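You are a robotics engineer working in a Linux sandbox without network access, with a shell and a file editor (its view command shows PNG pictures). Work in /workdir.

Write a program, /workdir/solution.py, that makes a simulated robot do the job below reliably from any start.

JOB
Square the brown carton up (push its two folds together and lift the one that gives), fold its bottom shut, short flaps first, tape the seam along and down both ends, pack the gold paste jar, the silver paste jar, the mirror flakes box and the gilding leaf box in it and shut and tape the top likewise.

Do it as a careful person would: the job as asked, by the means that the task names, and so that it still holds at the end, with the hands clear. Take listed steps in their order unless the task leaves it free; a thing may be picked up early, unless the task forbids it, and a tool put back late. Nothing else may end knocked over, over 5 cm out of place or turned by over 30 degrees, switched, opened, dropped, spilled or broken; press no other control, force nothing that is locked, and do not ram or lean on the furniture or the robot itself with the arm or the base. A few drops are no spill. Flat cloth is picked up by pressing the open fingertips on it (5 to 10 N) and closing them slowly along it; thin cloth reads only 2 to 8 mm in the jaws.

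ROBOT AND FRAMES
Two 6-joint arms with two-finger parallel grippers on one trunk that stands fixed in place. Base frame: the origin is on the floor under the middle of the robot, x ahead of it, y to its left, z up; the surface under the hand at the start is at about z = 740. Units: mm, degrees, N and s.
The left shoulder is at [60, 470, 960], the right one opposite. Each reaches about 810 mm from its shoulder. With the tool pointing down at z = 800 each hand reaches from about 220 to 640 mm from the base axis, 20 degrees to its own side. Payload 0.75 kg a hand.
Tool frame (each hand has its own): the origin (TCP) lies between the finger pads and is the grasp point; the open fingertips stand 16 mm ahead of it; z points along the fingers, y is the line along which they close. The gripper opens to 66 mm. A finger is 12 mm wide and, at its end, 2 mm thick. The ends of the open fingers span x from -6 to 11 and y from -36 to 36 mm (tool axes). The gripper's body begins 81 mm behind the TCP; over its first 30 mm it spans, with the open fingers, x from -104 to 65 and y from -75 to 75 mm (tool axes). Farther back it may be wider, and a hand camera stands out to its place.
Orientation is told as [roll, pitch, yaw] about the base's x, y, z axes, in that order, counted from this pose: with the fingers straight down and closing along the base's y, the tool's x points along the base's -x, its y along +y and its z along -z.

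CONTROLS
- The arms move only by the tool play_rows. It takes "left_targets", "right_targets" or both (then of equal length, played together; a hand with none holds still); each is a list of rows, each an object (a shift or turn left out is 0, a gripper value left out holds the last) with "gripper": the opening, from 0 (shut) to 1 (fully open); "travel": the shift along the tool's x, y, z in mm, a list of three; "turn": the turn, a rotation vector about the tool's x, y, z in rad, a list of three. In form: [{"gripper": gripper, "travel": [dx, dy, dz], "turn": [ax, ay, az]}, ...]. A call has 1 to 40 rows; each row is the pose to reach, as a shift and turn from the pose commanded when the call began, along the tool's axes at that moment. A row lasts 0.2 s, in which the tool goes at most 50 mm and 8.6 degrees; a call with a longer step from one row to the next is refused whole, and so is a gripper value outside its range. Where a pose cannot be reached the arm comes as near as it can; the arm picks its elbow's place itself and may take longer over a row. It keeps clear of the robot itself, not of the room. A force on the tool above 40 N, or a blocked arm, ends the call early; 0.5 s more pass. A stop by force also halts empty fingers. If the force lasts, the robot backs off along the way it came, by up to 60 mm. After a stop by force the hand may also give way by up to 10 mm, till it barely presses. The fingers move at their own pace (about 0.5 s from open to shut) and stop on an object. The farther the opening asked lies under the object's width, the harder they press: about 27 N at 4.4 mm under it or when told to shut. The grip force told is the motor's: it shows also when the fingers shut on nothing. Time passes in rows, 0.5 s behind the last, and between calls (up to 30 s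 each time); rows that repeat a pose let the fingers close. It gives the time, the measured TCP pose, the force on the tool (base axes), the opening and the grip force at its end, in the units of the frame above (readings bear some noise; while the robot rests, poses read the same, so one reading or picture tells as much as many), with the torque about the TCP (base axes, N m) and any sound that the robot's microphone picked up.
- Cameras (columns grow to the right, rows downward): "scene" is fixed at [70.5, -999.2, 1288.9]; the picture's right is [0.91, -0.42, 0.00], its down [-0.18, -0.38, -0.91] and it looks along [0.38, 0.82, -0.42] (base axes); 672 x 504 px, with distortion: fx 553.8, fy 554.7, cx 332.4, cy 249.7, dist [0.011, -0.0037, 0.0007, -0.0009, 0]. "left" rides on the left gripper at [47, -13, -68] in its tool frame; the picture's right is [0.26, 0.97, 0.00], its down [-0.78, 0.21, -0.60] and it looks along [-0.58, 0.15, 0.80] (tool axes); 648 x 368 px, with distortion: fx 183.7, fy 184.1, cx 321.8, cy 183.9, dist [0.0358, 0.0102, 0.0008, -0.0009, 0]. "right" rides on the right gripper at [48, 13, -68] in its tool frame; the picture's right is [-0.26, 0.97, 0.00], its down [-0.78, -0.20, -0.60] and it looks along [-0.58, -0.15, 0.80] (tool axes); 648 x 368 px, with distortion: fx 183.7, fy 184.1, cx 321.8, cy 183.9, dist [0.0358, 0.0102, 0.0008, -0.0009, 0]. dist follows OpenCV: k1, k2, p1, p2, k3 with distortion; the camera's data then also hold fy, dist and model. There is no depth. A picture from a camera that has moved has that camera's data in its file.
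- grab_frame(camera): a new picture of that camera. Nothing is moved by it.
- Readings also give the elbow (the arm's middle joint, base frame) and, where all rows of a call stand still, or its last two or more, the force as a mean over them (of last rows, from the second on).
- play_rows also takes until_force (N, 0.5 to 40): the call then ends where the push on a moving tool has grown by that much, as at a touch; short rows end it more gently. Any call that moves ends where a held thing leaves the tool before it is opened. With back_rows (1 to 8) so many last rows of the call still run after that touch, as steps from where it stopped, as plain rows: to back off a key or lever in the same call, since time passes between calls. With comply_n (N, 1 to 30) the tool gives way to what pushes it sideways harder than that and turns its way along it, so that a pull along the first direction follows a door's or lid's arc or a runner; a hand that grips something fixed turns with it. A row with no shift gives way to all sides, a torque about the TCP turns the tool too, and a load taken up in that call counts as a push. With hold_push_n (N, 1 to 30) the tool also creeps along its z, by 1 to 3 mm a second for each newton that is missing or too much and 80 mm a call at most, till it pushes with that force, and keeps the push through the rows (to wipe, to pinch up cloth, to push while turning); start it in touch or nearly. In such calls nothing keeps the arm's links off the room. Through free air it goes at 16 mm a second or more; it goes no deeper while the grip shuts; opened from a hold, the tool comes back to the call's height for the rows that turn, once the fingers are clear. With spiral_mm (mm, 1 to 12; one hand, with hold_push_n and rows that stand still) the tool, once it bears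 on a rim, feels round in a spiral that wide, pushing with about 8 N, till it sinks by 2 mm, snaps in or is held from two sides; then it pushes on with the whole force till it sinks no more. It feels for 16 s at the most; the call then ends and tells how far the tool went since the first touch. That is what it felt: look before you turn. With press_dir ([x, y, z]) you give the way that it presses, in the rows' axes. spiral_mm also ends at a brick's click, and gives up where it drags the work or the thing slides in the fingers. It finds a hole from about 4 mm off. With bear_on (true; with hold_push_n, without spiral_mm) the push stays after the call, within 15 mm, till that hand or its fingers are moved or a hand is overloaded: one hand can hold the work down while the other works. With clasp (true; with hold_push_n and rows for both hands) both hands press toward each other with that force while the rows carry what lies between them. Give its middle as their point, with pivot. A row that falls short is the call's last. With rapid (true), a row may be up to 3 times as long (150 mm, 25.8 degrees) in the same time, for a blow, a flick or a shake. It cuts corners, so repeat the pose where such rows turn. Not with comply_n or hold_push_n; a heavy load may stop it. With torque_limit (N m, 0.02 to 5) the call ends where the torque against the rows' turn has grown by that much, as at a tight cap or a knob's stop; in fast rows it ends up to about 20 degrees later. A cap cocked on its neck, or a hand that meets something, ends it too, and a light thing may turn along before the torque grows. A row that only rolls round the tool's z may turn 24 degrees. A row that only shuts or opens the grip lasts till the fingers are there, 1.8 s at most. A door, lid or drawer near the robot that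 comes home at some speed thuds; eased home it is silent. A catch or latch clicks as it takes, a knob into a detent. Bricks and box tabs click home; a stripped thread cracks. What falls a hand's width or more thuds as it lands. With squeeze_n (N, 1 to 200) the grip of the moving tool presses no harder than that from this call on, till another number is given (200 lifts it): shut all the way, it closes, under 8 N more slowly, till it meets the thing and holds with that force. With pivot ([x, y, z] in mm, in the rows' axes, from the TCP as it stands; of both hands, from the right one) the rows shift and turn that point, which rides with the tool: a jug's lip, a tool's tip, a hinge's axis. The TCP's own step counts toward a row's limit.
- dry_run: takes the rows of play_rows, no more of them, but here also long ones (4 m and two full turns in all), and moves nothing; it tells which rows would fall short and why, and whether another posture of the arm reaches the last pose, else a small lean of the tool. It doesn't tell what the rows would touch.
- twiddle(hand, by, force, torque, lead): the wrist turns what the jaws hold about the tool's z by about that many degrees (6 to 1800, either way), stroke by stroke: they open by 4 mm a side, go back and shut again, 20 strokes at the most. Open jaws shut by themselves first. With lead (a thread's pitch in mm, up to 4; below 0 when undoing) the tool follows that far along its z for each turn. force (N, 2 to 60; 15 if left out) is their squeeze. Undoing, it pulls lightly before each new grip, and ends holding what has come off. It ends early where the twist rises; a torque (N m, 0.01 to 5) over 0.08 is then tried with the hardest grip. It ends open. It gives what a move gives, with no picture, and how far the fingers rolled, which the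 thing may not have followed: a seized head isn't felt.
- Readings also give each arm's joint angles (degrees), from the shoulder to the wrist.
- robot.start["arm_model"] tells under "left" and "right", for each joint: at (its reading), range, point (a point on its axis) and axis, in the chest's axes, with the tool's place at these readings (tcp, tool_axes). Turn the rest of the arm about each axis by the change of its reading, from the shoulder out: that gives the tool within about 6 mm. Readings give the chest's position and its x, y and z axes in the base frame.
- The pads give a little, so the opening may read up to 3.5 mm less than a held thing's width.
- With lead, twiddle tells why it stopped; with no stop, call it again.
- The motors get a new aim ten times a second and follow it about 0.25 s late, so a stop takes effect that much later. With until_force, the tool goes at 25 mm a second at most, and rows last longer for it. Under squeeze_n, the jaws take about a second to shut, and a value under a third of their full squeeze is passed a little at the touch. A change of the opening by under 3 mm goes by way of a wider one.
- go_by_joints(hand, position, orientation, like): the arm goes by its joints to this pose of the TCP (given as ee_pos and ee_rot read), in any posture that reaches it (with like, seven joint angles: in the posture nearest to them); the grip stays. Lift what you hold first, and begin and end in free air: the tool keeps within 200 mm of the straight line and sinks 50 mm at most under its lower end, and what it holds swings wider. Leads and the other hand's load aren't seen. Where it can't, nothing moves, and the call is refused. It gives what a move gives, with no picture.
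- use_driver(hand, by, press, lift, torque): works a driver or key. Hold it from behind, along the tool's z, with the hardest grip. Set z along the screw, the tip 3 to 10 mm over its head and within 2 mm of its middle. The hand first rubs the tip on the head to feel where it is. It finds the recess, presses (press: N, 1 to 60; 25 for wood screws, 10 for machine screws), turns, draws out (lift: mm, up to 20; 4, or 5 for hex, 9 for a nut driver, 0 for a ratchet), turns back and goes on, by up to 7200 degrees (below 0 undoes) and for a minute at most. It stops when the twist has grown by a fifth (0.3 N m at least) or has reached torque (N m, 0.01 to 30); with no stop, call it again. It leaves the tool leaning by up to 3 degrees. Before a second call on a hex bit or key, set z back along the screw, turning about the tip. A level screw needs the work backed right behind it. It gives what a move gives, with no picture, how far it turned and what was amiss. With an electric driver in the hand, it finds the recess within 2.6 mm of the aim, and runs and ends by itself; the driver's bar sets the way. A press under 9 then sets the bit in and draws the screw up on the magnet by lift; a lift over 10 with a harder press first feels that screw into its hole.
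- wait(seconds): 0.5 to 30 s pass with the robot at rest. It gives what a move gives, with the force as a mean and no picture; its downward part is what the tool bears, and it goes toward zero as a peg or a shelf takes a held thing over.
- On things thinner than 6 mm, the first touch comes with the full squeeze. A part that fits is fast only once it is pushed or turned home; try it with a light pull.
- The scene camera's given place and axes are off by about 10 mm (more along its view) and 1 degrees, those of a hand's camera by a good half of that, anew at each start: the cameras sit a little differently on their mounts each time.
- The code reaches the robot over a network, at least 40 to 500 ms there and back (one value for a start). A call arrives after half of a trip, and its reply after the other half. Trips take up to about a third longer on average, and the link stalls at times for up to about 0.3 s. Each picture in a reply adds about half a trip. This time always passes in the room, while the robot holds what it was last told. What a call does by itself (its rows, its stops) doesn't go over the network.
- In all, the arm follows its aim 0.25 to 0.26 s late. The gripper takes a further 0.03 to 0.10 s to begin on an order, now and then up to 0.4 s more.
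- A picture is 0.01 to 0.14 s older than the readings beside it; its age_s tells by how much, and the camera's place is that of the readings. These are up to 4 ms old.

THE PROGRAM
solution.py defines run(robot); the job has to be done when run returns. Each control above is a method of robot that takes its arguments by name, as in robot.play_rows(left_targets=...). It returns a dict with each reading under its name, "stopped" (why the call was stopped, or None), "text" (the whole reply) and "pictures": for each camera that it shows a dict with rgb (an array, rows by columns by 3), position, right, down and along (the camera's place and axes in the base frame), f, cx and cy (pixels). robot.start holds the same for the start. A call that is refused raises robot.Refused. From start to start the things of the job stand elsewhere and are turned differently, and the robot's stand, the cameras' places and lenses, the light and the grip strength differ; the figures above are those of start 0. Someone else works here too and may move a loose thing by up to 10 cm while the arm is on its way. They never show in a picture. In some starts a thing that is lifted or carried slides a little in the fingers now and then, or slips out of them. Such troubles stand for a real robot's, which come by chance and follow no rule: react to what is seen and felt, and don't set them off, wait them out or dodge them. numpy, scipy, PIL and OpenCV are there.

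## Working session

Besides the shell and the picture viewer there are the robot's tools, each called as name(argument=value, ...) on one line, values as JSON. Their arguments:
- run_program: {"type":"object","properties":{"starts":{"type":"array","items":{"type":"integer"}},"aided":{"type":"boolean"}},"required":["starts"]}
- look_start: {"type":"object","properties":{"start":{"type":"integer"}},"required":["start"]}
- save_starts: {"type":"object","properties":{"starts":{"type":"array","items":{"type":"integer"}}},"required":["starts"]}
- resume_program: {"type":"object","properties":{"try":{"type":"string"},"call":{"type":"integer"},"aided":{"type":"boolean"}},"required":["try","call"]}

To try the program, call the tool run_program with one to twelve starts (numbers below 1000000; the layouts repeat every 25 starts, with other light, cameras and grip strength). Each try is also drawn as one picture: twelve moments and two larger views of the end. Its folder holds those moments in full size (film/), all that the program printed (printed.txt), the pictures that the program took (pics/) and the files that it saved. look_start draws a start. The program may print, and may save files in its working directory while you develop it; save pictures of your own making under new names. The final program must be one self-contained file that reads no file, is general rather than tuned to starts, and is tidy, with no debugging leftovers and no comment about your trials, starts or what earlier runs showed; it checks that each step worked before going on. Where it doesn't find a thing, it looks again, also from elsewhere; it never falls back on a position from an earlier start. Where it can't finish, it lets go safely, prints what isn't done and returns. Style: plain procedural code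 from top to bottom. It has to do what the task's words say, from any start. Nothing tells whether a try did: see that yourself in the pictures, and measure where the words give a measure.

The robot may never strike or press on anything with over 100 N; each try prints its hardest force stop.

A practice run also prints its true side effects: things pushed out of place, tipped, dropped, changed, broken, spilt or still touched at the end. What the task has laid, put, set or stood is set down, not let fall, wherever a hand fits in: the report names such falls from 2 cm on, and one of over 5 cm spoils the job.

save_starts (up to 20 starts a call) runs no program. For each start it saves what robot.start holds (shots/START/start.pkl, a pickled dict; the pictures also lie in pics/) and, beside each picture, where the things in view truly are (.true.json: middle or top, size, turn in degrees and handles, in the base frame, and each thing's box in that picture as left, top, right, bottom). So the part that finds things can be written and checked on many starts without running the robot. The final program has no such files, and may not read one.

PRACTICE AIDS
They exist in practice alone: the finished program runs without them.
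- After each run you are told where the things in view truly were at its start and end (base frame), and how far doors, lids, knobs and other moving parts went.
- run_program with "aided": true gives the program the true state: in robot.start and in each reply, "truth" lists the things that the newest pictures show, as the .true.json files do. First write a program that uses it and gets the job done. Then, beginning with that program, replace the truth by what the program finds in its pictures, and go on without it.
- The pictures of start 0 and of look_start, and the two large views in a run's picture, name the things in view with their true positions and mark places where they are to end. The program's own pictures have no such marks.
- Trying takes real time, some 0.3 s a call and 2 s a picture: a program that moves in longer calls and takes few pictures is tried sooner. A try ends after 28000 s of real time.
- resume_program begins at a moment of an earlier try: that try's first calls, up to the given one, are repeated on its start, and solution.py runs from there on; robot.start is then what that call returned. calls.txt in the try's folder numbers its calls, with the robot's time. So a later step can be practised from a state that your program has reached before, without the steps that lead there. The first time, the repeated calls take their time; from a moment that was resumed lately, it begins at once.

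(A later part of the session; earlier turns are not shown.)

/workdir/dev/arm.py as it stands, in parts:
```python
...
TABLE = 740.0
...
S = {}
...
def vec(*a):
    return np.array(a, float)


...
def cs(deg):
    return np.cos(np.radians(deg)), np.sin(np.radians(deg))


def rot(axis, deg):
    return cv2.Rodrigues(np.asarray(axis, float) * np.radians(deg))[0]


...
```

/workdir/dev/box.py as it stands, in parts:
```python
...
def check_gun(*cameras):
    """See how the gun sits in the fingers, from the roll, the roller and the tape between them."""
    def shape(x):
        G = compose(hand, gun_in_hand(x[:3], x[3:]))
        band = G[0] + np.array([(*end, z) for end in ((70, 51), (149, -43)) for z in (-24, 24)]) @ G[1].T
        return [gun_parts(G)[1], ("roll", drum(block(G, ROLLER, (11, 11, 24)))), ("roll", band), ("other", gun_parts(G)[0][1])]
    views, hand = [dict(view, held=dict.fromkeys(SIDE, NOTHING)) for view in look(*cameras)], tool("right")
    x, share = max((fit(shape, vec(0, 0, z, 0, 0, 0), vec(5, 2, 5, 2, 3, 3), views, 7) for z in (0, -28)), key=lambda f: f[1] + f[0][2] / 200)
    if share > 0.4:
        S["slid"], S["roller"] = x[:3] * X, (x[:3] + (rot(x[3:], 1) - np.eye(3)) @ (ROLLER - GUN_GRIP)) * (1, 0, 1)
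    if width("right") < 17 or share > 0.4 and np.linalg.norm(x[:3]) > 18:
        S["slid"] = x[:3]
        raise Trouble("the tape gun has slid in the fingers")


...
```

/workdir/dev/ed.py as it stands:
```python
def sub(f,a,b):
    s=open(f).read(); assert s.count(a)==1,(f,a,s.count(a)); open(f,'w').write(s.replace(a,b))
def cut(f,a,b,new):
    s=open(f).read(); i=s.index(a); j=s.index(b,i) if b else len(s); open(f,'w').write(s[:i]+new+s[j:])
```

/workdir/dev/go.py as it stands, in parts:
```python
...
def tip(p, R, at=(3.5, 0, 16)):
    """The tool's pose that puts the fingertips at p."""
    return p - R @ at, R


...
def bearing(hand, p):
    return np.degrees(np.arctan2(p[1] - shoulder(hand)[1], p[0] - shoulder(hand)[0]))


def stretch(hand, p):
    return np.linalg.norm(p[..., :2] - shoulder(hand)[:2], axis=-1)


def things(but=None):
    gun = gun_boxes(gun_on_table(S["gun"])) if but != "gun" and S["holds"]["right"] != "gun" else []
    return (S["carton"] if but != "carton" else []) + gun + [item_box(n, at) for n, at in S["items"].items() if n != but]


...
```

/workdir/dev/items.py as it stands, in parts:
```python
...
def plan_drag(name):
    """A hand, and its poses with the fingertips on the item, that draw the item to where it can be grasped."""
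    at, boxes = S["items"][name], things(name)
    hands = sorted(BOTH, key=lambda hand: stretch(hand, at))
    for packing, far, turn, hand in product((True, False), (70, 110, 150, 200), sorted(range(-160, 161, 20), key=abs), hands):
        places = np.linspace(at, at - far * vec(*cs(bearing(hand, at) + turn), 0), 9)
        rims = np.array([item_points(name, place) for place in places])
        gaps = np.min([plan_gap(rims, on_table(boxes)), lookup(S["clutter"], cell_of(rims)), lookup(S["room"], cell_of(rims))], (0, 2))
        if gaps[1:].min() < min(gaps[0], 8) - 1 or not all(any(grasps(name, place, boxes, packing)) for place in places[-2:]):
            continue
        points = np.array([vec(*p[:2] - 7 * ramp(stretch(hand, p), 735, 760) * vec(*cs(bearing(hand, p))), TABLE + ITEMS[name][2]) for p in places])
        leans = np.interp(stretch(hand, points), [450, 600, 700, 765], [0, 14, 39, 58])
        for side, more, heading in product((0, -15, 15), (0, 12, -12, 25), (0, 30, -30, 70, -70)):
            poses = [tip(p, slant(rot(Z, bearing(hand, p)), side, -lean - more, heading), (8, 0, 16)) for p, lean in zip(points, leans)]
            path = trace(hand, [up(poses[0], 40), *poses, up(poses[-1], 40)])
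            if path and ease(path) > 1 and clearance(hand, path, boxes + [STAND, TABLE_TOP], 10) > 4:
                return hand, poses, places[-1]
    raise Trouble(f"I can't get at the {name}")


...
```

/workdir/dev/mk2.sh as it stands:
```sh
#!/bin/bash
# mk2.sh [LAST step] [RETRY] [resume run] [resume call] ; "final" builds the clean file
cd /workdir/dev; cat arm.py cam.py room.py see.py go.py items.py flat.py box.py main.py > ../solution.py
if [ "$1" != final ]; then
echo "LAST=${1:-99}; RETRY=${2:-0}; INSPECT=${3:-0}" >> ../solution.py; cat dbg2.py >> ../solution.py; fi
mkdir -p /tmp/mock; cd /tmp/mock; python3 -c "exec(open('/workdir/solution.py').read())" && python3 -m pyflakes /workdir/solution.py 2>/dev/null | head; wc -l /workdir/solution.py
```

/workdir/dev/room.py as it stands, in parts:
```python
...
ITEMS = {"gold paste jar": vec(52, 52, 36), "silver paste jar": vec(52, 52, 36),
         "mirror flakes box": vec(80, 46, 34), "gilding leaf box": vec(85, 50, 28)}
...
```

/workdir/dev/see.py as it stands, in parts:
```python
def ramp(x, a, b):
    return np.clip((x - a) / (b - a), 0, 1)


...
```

```bash
cd /workdir/dev; python3 - <<'E'
exec(open('ed.py').read())
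sub('items.py','''        places = np.linspace(at, at - far * vec(*cs(bearing(hand, at) + turn), 0), 9)
''','''        way = -vec(*cs(bearing(hand, at) + turn), 0)
        places = np.linspace(at, at + far * way, 9)
''')
sub('items.py','''        points = np.array([vec(*p[:2] - 7 * ramp(stretch(hand, p), 735, 760) * vec(*cs(bearing(hand, p))), TABLE + ITEMS[name][2]) for p in places])
''','''        edge = size[0] / 2 if "jar" in name else 0.5 / np.max(np.abs(way @ rot(Z, at[2])) / size)
        lead = min(edge - 1.1 * size[2], 7 * ramp(stretch(hand, at), 735, 760))
        points = places * (1, 1, 0) + lead * way + (TABLE + size[2]) * Z
''')
sub('items.py','''    """A hand, and its poses with the fingertips on the item, that draw the item to where it can be grasped."""
    at, boxes = S["items"][name], things(name)
''','''    """A hand, and its poses with the fingertips on the item, that draw the item to where it can be grasped. They press far
    enough behind its leading edge for it not to tip."""
    at, size, boxes = S["items"][name], ITEMS[name], things(name)
''')
sub('box.py','np.linalg.norm(x[:3]) > 18:','np.linalg.norm(x[:3]) > 22:')
E
sed -i '/def probe_gun/d' mock2.py; cat t11.py | head -30; grep -n ' gil ' ../runs/056_start115/out.txt | head -12 | cut -c1-120; cat flat.py
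```

```text
exec(open('h.py').read())
import collections
E=collections.defaultdict(list); ims=[]
for run in sorted(glob.glob('/workdir/runs/055*')):
  for d in fits(run.split('/')[-1]):
    if d['kind']!='carton' or 'lay_tape' not in d['where']: continue
    S.update(d['S']); stance,x,wide=d['args']; t=d['true'][:4]; k=d['where'][-4:]
    E[k,'prior'].append(x[:4]-t); E[k,'as run'].append(d['r'][0][:4]-t)
    if k=='1706':
        near=[("other", corners(box)) for box in things("carton")]
        r,sh=fit(lambda v: carton_parts(carton_boxes(stance,np.r_[v,x[3:]]))+near,x[:3],vec(7,7,2.5),d['views'],5); E[k,'fixed'].append(np.r_[r,x[3]]-t)
        if len(ims)<1 and stance=='upright': ims.append(np.hstack([v['rgb'][...,::-1] for v in d['views'][:2]]))
for k,a in E.items(): print(k,len(a),np.mean(a,0),np.std(a,0),np.abs(a).max(0))
cv2.imwrite('../v/a.png',ims[0])
6:  #27 gil >survey:927 [604 -22 166] moved[0 0 0] sh0.94 err[2 0 0]
76:  #445 gil pack>take>find:937 [602 -20 167] moved[-1 3 1] sh0.89 err[0 2 1]
77:  #453 gil pack>take>find:937 [603 8 152] moved[8 -39 -13] sh0.19 err[3 4 -24]
78:  #457 gil pack>take>find:942 [605 -6 177] moved[0 0 0] sh0.26 err[6 -10 1]
79:  #461 gil pack>take>find:942 [604 4 158] moved[0 0 0] sh0.23 err[5 0 -19]
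80:  #466 gil pack>take>find:942 [609 7 194] moved[0 0 0] sh0.29 err[10 3 17]
81:  #471 gil pack>take>find:942 [611 -2 177] moved[0 0 0] sh0.42 err[11 -6 0]
82:  #473 gil pack>take>find:937 [618 -12 177] moved[8 -10 0] sh0.45 err[19 -16 0]
83:  #476 gil pack>take>find:937 [647 26 177] moved[29 38 0] sh0.37 err[48 22 0]
84:  #481 gil pack>take>find:942 [611 -4 358] moved[0 0 0] sh0.30 err[11 -8 2]
85:  #485 gil pack>take>find:942 [606 6 195] moved[0 0 0] sh0.21 err[7 2 19]
86:  #489 gil pack>take>find:942 [607 6 194] moved[0 0 0] sh0.29 err[8 2 17]


def on_flat(at, u, v, z):
    return vec(at[0], at[1], TABLE) + rot(Z, at[2]) @ vec(u, v, z)


def at_fold(hand, at, u, z):
    """A fingertip set like a chisel against the flat's fold; the right jaws stay a little open to take the fold between them."""
    c, s = cs(55)
    R = rot(Z, at[2]) @ frame(vec(-SIDE[hand] * c, 0, -s), SIDE[hand] * Z)
    return tip(on_flat(at, u, 0, z), R, (3.5, -2 if hand == "left" else 7.2, 16))


def on_arc(at, angle, radius=140):
    return at_fold("right", at, 100 + radius * cs(angle)[0], BOARD + radius * cs(angle)[1])


def stand_up_path(at):
    """Poses of the right hand that pinches the squared carton's upper bottom flap and stands it at the work place."""
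    start = compose(lying(*at), (vec(70 * cs(at[3])[0], -73, -102), np.eye(3)))[0]
    end, poses = on_flat(WORK, 0, -71.7, 219), []
    for t in np.linspace(0, 1, 31):
        k = ramp(t, 0.12, 0.88)
        pitch = 18 + 72 * ramp(t, 0.12, 0.7)
        c, s = cs(pitch)
        p = start + (end - start) * k - 40 * np.sin(np.pi * k) * Y
        p[2] = TABLE + np.interp(t, [0, 0.12, 0.88, 1], [-51, 42, 42, 0]) + 219 * s + 146 * c
        poses.append((p, rot(Z, at[2] + (WORK[2] - 180 - at[2]) * k) @ frame(vec(0, c, -s), -vec(0, s, c))))
    return poses


def squaring_zone(at):
    return [zone(at, -145, 250, 125), zone(at, -240, 380, 42)]


def flat_gap(at):
    """How far the flat carton lying here is from the tape gun and the other things that have to stay put."""
    rim = np.array([on_flat(at, u, v, 0) for u in np.linspace(-100, 241, 9) for v in np.linspace(-117, 117, 7 if u in (-100, 241) else 2)])
    return min(lookup(S["clutter"], cell_of(rim)).min(), plan_gap(rim, gun_boxes(gun_on_table(S["gun"]))).min())


def can_square(at, spare):
    """Whether the flat can be squared and stood up where it lies, with this much to spare."""
    feet = np.array([on_flat(at, u, v, 0) for u in (-115, 255) for v in (-40, 40)])
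    if lookup(S["room"], cell_of(feet)).min() < 10 + spare:
        return False
    moves = [("left", [at_fold("left", at, u, z) for u, z in ((-95, 2), (-150, 70), (-220, 170))]),
             ("right", [on_arc(at, a, 150 - a / 14) for a in range(0, 141, 20)]), ("right", stand_up_path(np.r_[at[:3], 87]))]
    for hand, poses in moves:
        path = trace(hand, poses)
        if not path or ease(path) < 4 + spare / 3 or clearance(hand, path[:4], gun_boxes(gun_on_table(S["gun"])) + [STAND], 10) < 4 + spare:
            return False
    return True


def slide(start, end, lag):
    """The flat's places on its way from start to end, turning about its middle once it has gone a share lag of the way."""
    a, b, turn = on_flat(start, 70, 0, 0), on_flat(end, 70, 0, 0), np.clip(wrap(end[2] - start[2]), -125, 125)
    places = []
    for t in np.linspace(0, 1, 9):
        yaw = start[2] + turn * ramp(t, lag, 1)
        places.append(np.r_[(a + (b - a) * ramp(t, 0, 1 - lag))[:2] - 70 * vec(*cs(yaw)), yaw])
    return places


def pressing(hand, places, u, v):
    """Poses of the shut fingers that press on this spot of the flat all along its way, or None."""
    points = np.array([on_flat(at, u, v, 9) for at in places])
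    lean = np.interp(stretch(hand, points).max(), [300, 520, 600, 700], [0, 15, 20, 46])
    poses = [tip(p, slant(rot(Z, bearing(hand, points[4])), 0, -lean, 0)) for p in points]
    path = trace(hand, [up(poses[0], 60)] + poses + [up(poses[-1], 60)])
    if path and ease(path) > 3 and lookup(S["room"], cell_of(points)).min() > 20 and clearance(hand, path[1::2], [STAND], 0) > 15:
        return poses, path


def pressing_both(places):
    """The best pair of such poses for both hands, or None."""
    spots = [(u, v) for u in (-70, -20, 20, 70, 120, 170, 210) for v in (-85, 0, 85)]
    ways = {h: {s: way for s in spots for way in [pressing(h, places, *s)] if way} for h in BOTH}
    pairs = [(min(ease(a[1]), ease(b[1]), 15) + min(np.hypot(i[0] - j[0], i[1] - j[1]), 240) / 15 - abs(i[1] + j[1]) / 40, a, b)
             for i, a in ways["left"].items() for j, b in ways["right"].items() if np.hypot(i[0] - j[0], i[1] - j[1]) > 140]
    pairs.sort(key=lambda pair: -pair[0])
    return next(({"left": a[0], "right": b[0]} for _, a, b in pairs if arm_gap({"left": a[1], "right": b[1]}, 0) > 20), None)


def plan_slide(stuck):
    """The shortest slide toward a place where the flat can be squared. Turning it takes both hands; where the left
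    can't reach it yet, the right brings it over without turning it."""
    def clear(places):
        return min(map(flat_gap, places)) > min(flat_gap(at), 18) - give
    at = S["at"][:3]
    ends = [vec(x, y, yaw) for x in range(370, 480, 20) for y in range(-200, 81, 20) for yaw in (-104, -90, -78)]
    ends.sort(key=lambda e: np.linalg.norm(e[:2] - at[:2]) + 2 * abs(wrap(e[2] - at[2]))
              + sum(1000 if name in stuck else 100 for name in in_the_way(squaring_zone(e))))
    for give in 3, 12, 25:
        for end in (e for e in ends if can_square(e, 12)):
            for places in slide(at, end, 0), slide(at, end, 0.5):
                poses = clear(places) and pressing_both(places)
                if poses:
                    return places, poses
            over = slide(at, places[4], 0)
            way = clear(places) and pressing("right", over, 98, 0)
            if way and (can_square(over[-1], 12) or pressing_both(slide(over[-1], end, 0))):
                return over, {"right": way[0]}
    raise Trouble("there is no room to square the carton")


def slide_flat(places, poses):
    make_room([zone(at, -110, 250, 125) for at in places], squaring_zone(places[-1]) + WORK_ZONE)
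    before, high = S["at"], 55 + 140 * cs(S["at"][3])[1]
    approach_carton(lambda: {**REST, **{h: up(p[0], high) for h, p in poses.items()}}, {h: 0 for h in poses})
    if not same_place(before, S["at"]):
        return
    move({h: up(p[0], 10) for h, p in poses.items()}, mm=15)
    move({h: p[0] for h, p in poses.items()}, mm=3, push={h: -8 * Z for h in poses})
    n = int(max(steps(a, b, 10, 4) for p in poses.values() for a, b in zip(p, p[1:]))) + 1
    play({h: solve(h, [between(a, b, (i + 1) / n) for a, b in zip(p, p[1:]) for i in range(n)]) for h, p in poses.items()})
    set_carton("lying", np.r_[places[-1], 2.2])
    move({h: up(p[-1], 15) for h, p in poses.items()}, mm=6, push={h: 0 * Z for h in poses})
    move({h: up(p[-1], high) for h, p in poses.items()})


def raise_fold():
    """Push the two folds together, lift the right one over in an arc until the creases give, and ease it back."""
    def tips(left, right):
        return {"left": at_fold("left", at, *left), "right": at_fold("right", at, *right)}

    def arc(a, b, push, left=()):
        play({"right": solve("right", [on_arc(at, t) for t in np.linspace(a, b, abs(b - a) // 3 + 2)[1:]]),
              "left": solve("left", [at_fold("left", at, *spot) for spot in left]) or [S["aim"]["left"]]}, push=push)
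    wall = int(S["at"][3])
    approach_carton(lambda: {"left": at_fold("left", S["at"], -112, 70), "right": up(on_arc(S["at"], wall - 4, 155), 65)},
                    {"left": 0, "right": 0.16 if wall < 15 else 0.4})
    at = S["at"][:3]
    u = rot(Z, at[2])[:, 0]
    move({"left": at_fold("left", at, -108, 8), "right": at_fold("right", at, 247, 14) if wall < 15 else tip(*on_arc(at, wall), (0, 0, 20))}, mm=12)
    settle(*BOTH)
    move({"left": at_fold("left", at, -107, 0)}, mm=2, push={"left": -3 * Z})
    low = tool("left")[0][2] - aim("left")[0][2]
    if wall < 15:
        move(tips((-107, low), (246, 8.5)), mm=2, push={"left": 0 * Z, "right": -2 * Z})
        move(tips((-96, low), (246, 8.5)), mm=3, push={"left": 2 * u})
        at = at + 5 * u
        for force, z in (10, 8.5), (18, 9), (24, 22):
            move(tips((-100, low), (240, z)), mm=1.5, push={"left": force * u - 3 * Z, "right": -force * u - 2 * (z < 9) * Z})
    else:
        move({"left": at_fold("left", at, -102, low), "right": on_arc(at, wall - 1)}, mm=4, push={"left": 2 * u, "right": -2 * (u + Z)})
        hold(BOTH, 3, {"right": 0.16}, {"left": 9 * u - 3 * Z, "right": 12 * unit(on_flat(at, 60, 0, 3) - aim("right")[0])})
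    for a, b, force in (8, 20, 18), (20, 70, 12):
        across = force * unit(on_flat(at, -100, 0, 3) - on_arc(at, b)[0])
        if wall < b:
            arc(max(a, wall), b, {"right": across, "left": -(across @ u) * u - 3 * Z})
    arc(max(70, wall), 81, {"right": -4 * u - 15 * Z, "left": 0 * Z})
    arc(81, 110, {"right": -10 * Z}, np.linspace((-100, 0), (-220, 170), 9)[1:])
    arc(110, 136, {"right": u - 8 * Z})
    hold(["right"], 10)
    arc(136, 105, {"right": -5 * Z})
    arc(105, 86, {"right": -2 * Z})
    set_carton("lying", np.r_[at + 5 * u, 87])
    move({"right": on_arc(at, 75, 185)}, mm=7, push={"right": 0 * Z})


def square_up():
    for k in range(7):
        if k:
            find_carton()
        if abs(S["at"][3] - 90) < 12:
            return
        needed, handy = squaring_zone(S["at"]), can_square(S["at"], 0)
        stuck = [name for name in in_the_way(needed) if handy and not parking(name, needed, [])]
        if stuck or not handy:
            slide_flat(*plan_slide(stuck))
        else:
            make_room(needed, WORK_ZONE)
            raise_fold()
    raise Trouble("the carton won't stay square")


def stand_up():
    def before():
        return tip(*stand_up_path(S["at"])[0], (0, 0, 48))
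    if S["stance"] != "lying":
        return
    make_room(WORK_ZONE, [])
    approach_carton(lambda: {"left": REST["left"], "right": up(before(), 50)}, {"right": 0.9})
    poses, wall = stand_up_path(S["at"]), S["at"][3]
    move({"right": before()}, mm=20)
    move({"right": poses[0]}, mm=10)
    if not 1 < jaws("right", 0) < 9:
        jaws("right", 0.9)
        move({"right": before()})
        raise Trouble("I didn't get hold of the carton's flap")
    S["holds"]["right"] = "carton"
    try:
        play({"right": solve("right", [between(a, b, t) for a, b in zip(poses, poses[1:]) for t in (0.5, 1)])})
    finally:
        p, R = aim("right")
        grip = np.r_[p[:2], wrap(np.degrees(np.arctan2(R[1, 0], R[0, 0])) + 140) - 140]
        set_carton("on its flaps", np.r_[on_flat(grip, 0, -71.7, 0)[:2], grip[2] + 180, wall, 0, 0, 0, 0])
        S["maybe"] = [("lying", np.r_[on_flat(grip, 0, v, 0)[:2], grip[2], wall]) for v in (100, 20, -60, -140)]
        S["holds"]["right"] = None
        jaws("right", 0.7)
    move({"right": up(poses[-1], 60)})
    find_carton()
    if S["stance"] == "lying":
        raise Trouble("the carton didn't stay standing")
```

```bash
cd /workdir/dev; (python3 mock2.py $(seq 0 12) > /tmp/m1.txt 2>&1 &  python3 mock2.py $(seq 13 24) > /tmp/m2.txt 2>&1; wait); cat /tmp/m1.txt /tmp/m2.txt | cut -c1-150 | head -60; ./mk2.sh 99 1 1; grep '==' ../runs/056_start115/out.txt | cut -c1-60 | sed -n '10,13p'
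```

```text
L0 cpu16 sim737 calls341 pics114 [gil l [405 117]>[490 220]]; [slide [430   0 -78]]; [raise [432 -10 -78]]; arms4 tape_seam>lay_tape>travel:317; arms2
L1 cpu22 sim813 calls361 pics123 [mir l [507 -13]>[270 160]]; [slide [ 339 -124  -39]]; [sil l [475 146]>[480 180]]; [slide [ 410 -100 -104]]; [raise 
L2 cpu19 sim780 calls346 pics111 [mir l [592  33]>[480 130]]; [gol l [403  55]>[410 190]]; [raise [ 358 -138 -100]]
L3 cpu29 sim827 calls380 pics129 [gil l [464 133]>[480 150]]; [sil r [568 -49]>[ 590 -130]]; [mir l [454 -39]>[550 200]]; [gol l [373 -48]>[350 160]];
L4 cpu23 sim780 calls362 pics120 [sil l [623  49]>[510 120]]; [mir l [394  90]>[470 200]]; [gil r [566 -77]>[ 600 -190]]; [slide [410 -80 -90]]; [rais
L5 cpu22 sim776 calls347 pics111 [sil l [276 121]>[340 170]]; [gil r [ 559 -103]>[ 550 -180]]; [raise [ 349 -132  -85]]
L6 cpu33 sim778 calls355 pics114 [gil r [523  -8]>[ 580 -160]]; [mir l [299  59]>[300 150]]; stand7 left square_up>make_room>put_aside>take_item:57; s
L7 cpu20 sim762 calls338 pics108 [gol l [341 169]>[290 170]]; [raise [355 -38 -97]]
L8 cpu29 sim799 calls372 pics123 [mir l [542  42]>[540  90]]; [gil r [ 602 -100]>[ 600 -280]]; [gol r [438  64]>[ 580 -200]]; [sil r [329  91]>[ 580 -
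L9 cpu29 sim813 calls365 pics120 [gil l [550  45]>[500 190]]; [mir l [344  96]>[350 160]]; [sil l [430  40]>[410 220]]; [slide [ 430 -100 -104]]; [rai
L10 cpu29 sim813 calls364 pics120 [gol l [628  69]>[540 180]]; [gil l [535 105]>[490 250]]; [sil l [361  73]>[340 130]]; near3 left pack>travel:424
L11 cpu27 sim796 calls348 pics114 [gol l [430 135]>[370 190]]; [slide [ 410  -20 -104]]; [raise [ 408  -30 -104]]
L12 cpu14 sim814 calls357 pics122 [mir l [498  32]>[570 200]]; [slide [ 386 -144  -70]]; [slide [ 410 -140  -90]]; [raise [ 410 -150  -90]]; elbow22 l
L13 cpu17 sim783 calls345 pics114 [mir l [472  42]>[550 230]]; [slide [ 410 -100 -104]]; [raise [ 408 -110 -104]]; arms4 tape_seam>lay_tape>travel:317
L14 cpu21 sim811 calls372 pics123 [sil r [582 -75]>[ 580 -230]]; [gil l [447  39]>[480 150]]; [gol l [291  87]>[290 140]]; [mir r [300 -34]>[ 610 -320
L15 cpu26 sim763 calls356 pics119 [sil l [411  67]>[370 190]]; [gol l [311  98]>[280 150]]; [slide [ 410  -20 -104]]; [raise [ 408  -30 -104]]; stand6
L16 cpu21 sim801 calls354 pics117 [gil l [455  68]>[450 190]]; [mir l [337  96]>[510 250]]
L17 cpu28 sim826 calls374 pics123 [gol l [614  39]>[520 130]]; [sil l [479  53]>[440 160]]; [mir l [387  74]>[610 150]]; [gil r [432 -74]>[ 600 -200]]
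L18 cpu34 sim819 calls376 pics128 [gil l [578  52]>[540  90]]; [sil r [466 -95]>[ 610 -260]]; [gol r [349 -66]>[ 650 -340]]; [slide [ 377 -188  -62]];
L19 cpu22 sim778 calls344 pics114 [gol l [463 108]>[440 250]]; [slide [ 410  -40 -104]]; [raise [ 408  -50 -104]]
L20 cpu26 sim801 calls363 pics120 [gil l [566  62]>[560 190]]; [mir l [437   2]>[350 160]]; [gol l [297 -28]>[420 210]]; [slide [ 410 -120 -104]]; nea
L21 cpu30 sim756 calls350 pics117 [gil l [525 179]>[570 220]]; [mir l [410 168]>[590 300]]; [slide [ 410    0 -104]]; [raise [ 408  -10 -104]]; stand7
L22 cpu27 sim806 calls363 pics120 [gil l [552  76]>[560 190]]; [mir l [429  65]>[360 170]]; [sil l [335  86]>[540 110]]; [slide [ 450 -120  -90]]; [ra
L23 cpu29 sim804 calls368 pics122 [sil l [318  91]>[510 120]]; [mir r [425 -71]>[ 270 -270]]; [gol l [311 -76]>[600 110]]; [slide [ 452 -122  -75]]; [
L24 cpu22 sim776 calls344 pics114 [gil l [636  86]>[600 210]]; [slide [ 410 -140  -90]]; [raise [ 410 -150  -90]]; elbow18 left pack>take_item>travel:
2033 /workdir/solution.py
== #371 624s pack the silver paste jar C[370 -35 -19 91 47 0
== #402 670s pack the mirror flakes box C[370 -35 -19 91 47 
== #443 730s pack the gilding leaf box C[370 -35 -19 91 47 0
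== #502 824s pack the gilding leaf box C[370 -35 -19 91 47 0
```

```bash
grep -ci 'trouble\|stopped\|Error' /tmp/m1.txt /tmp/m2.txt
```

```text
/tmp/m1.txt:0
/tmp/m2.txt:0
```

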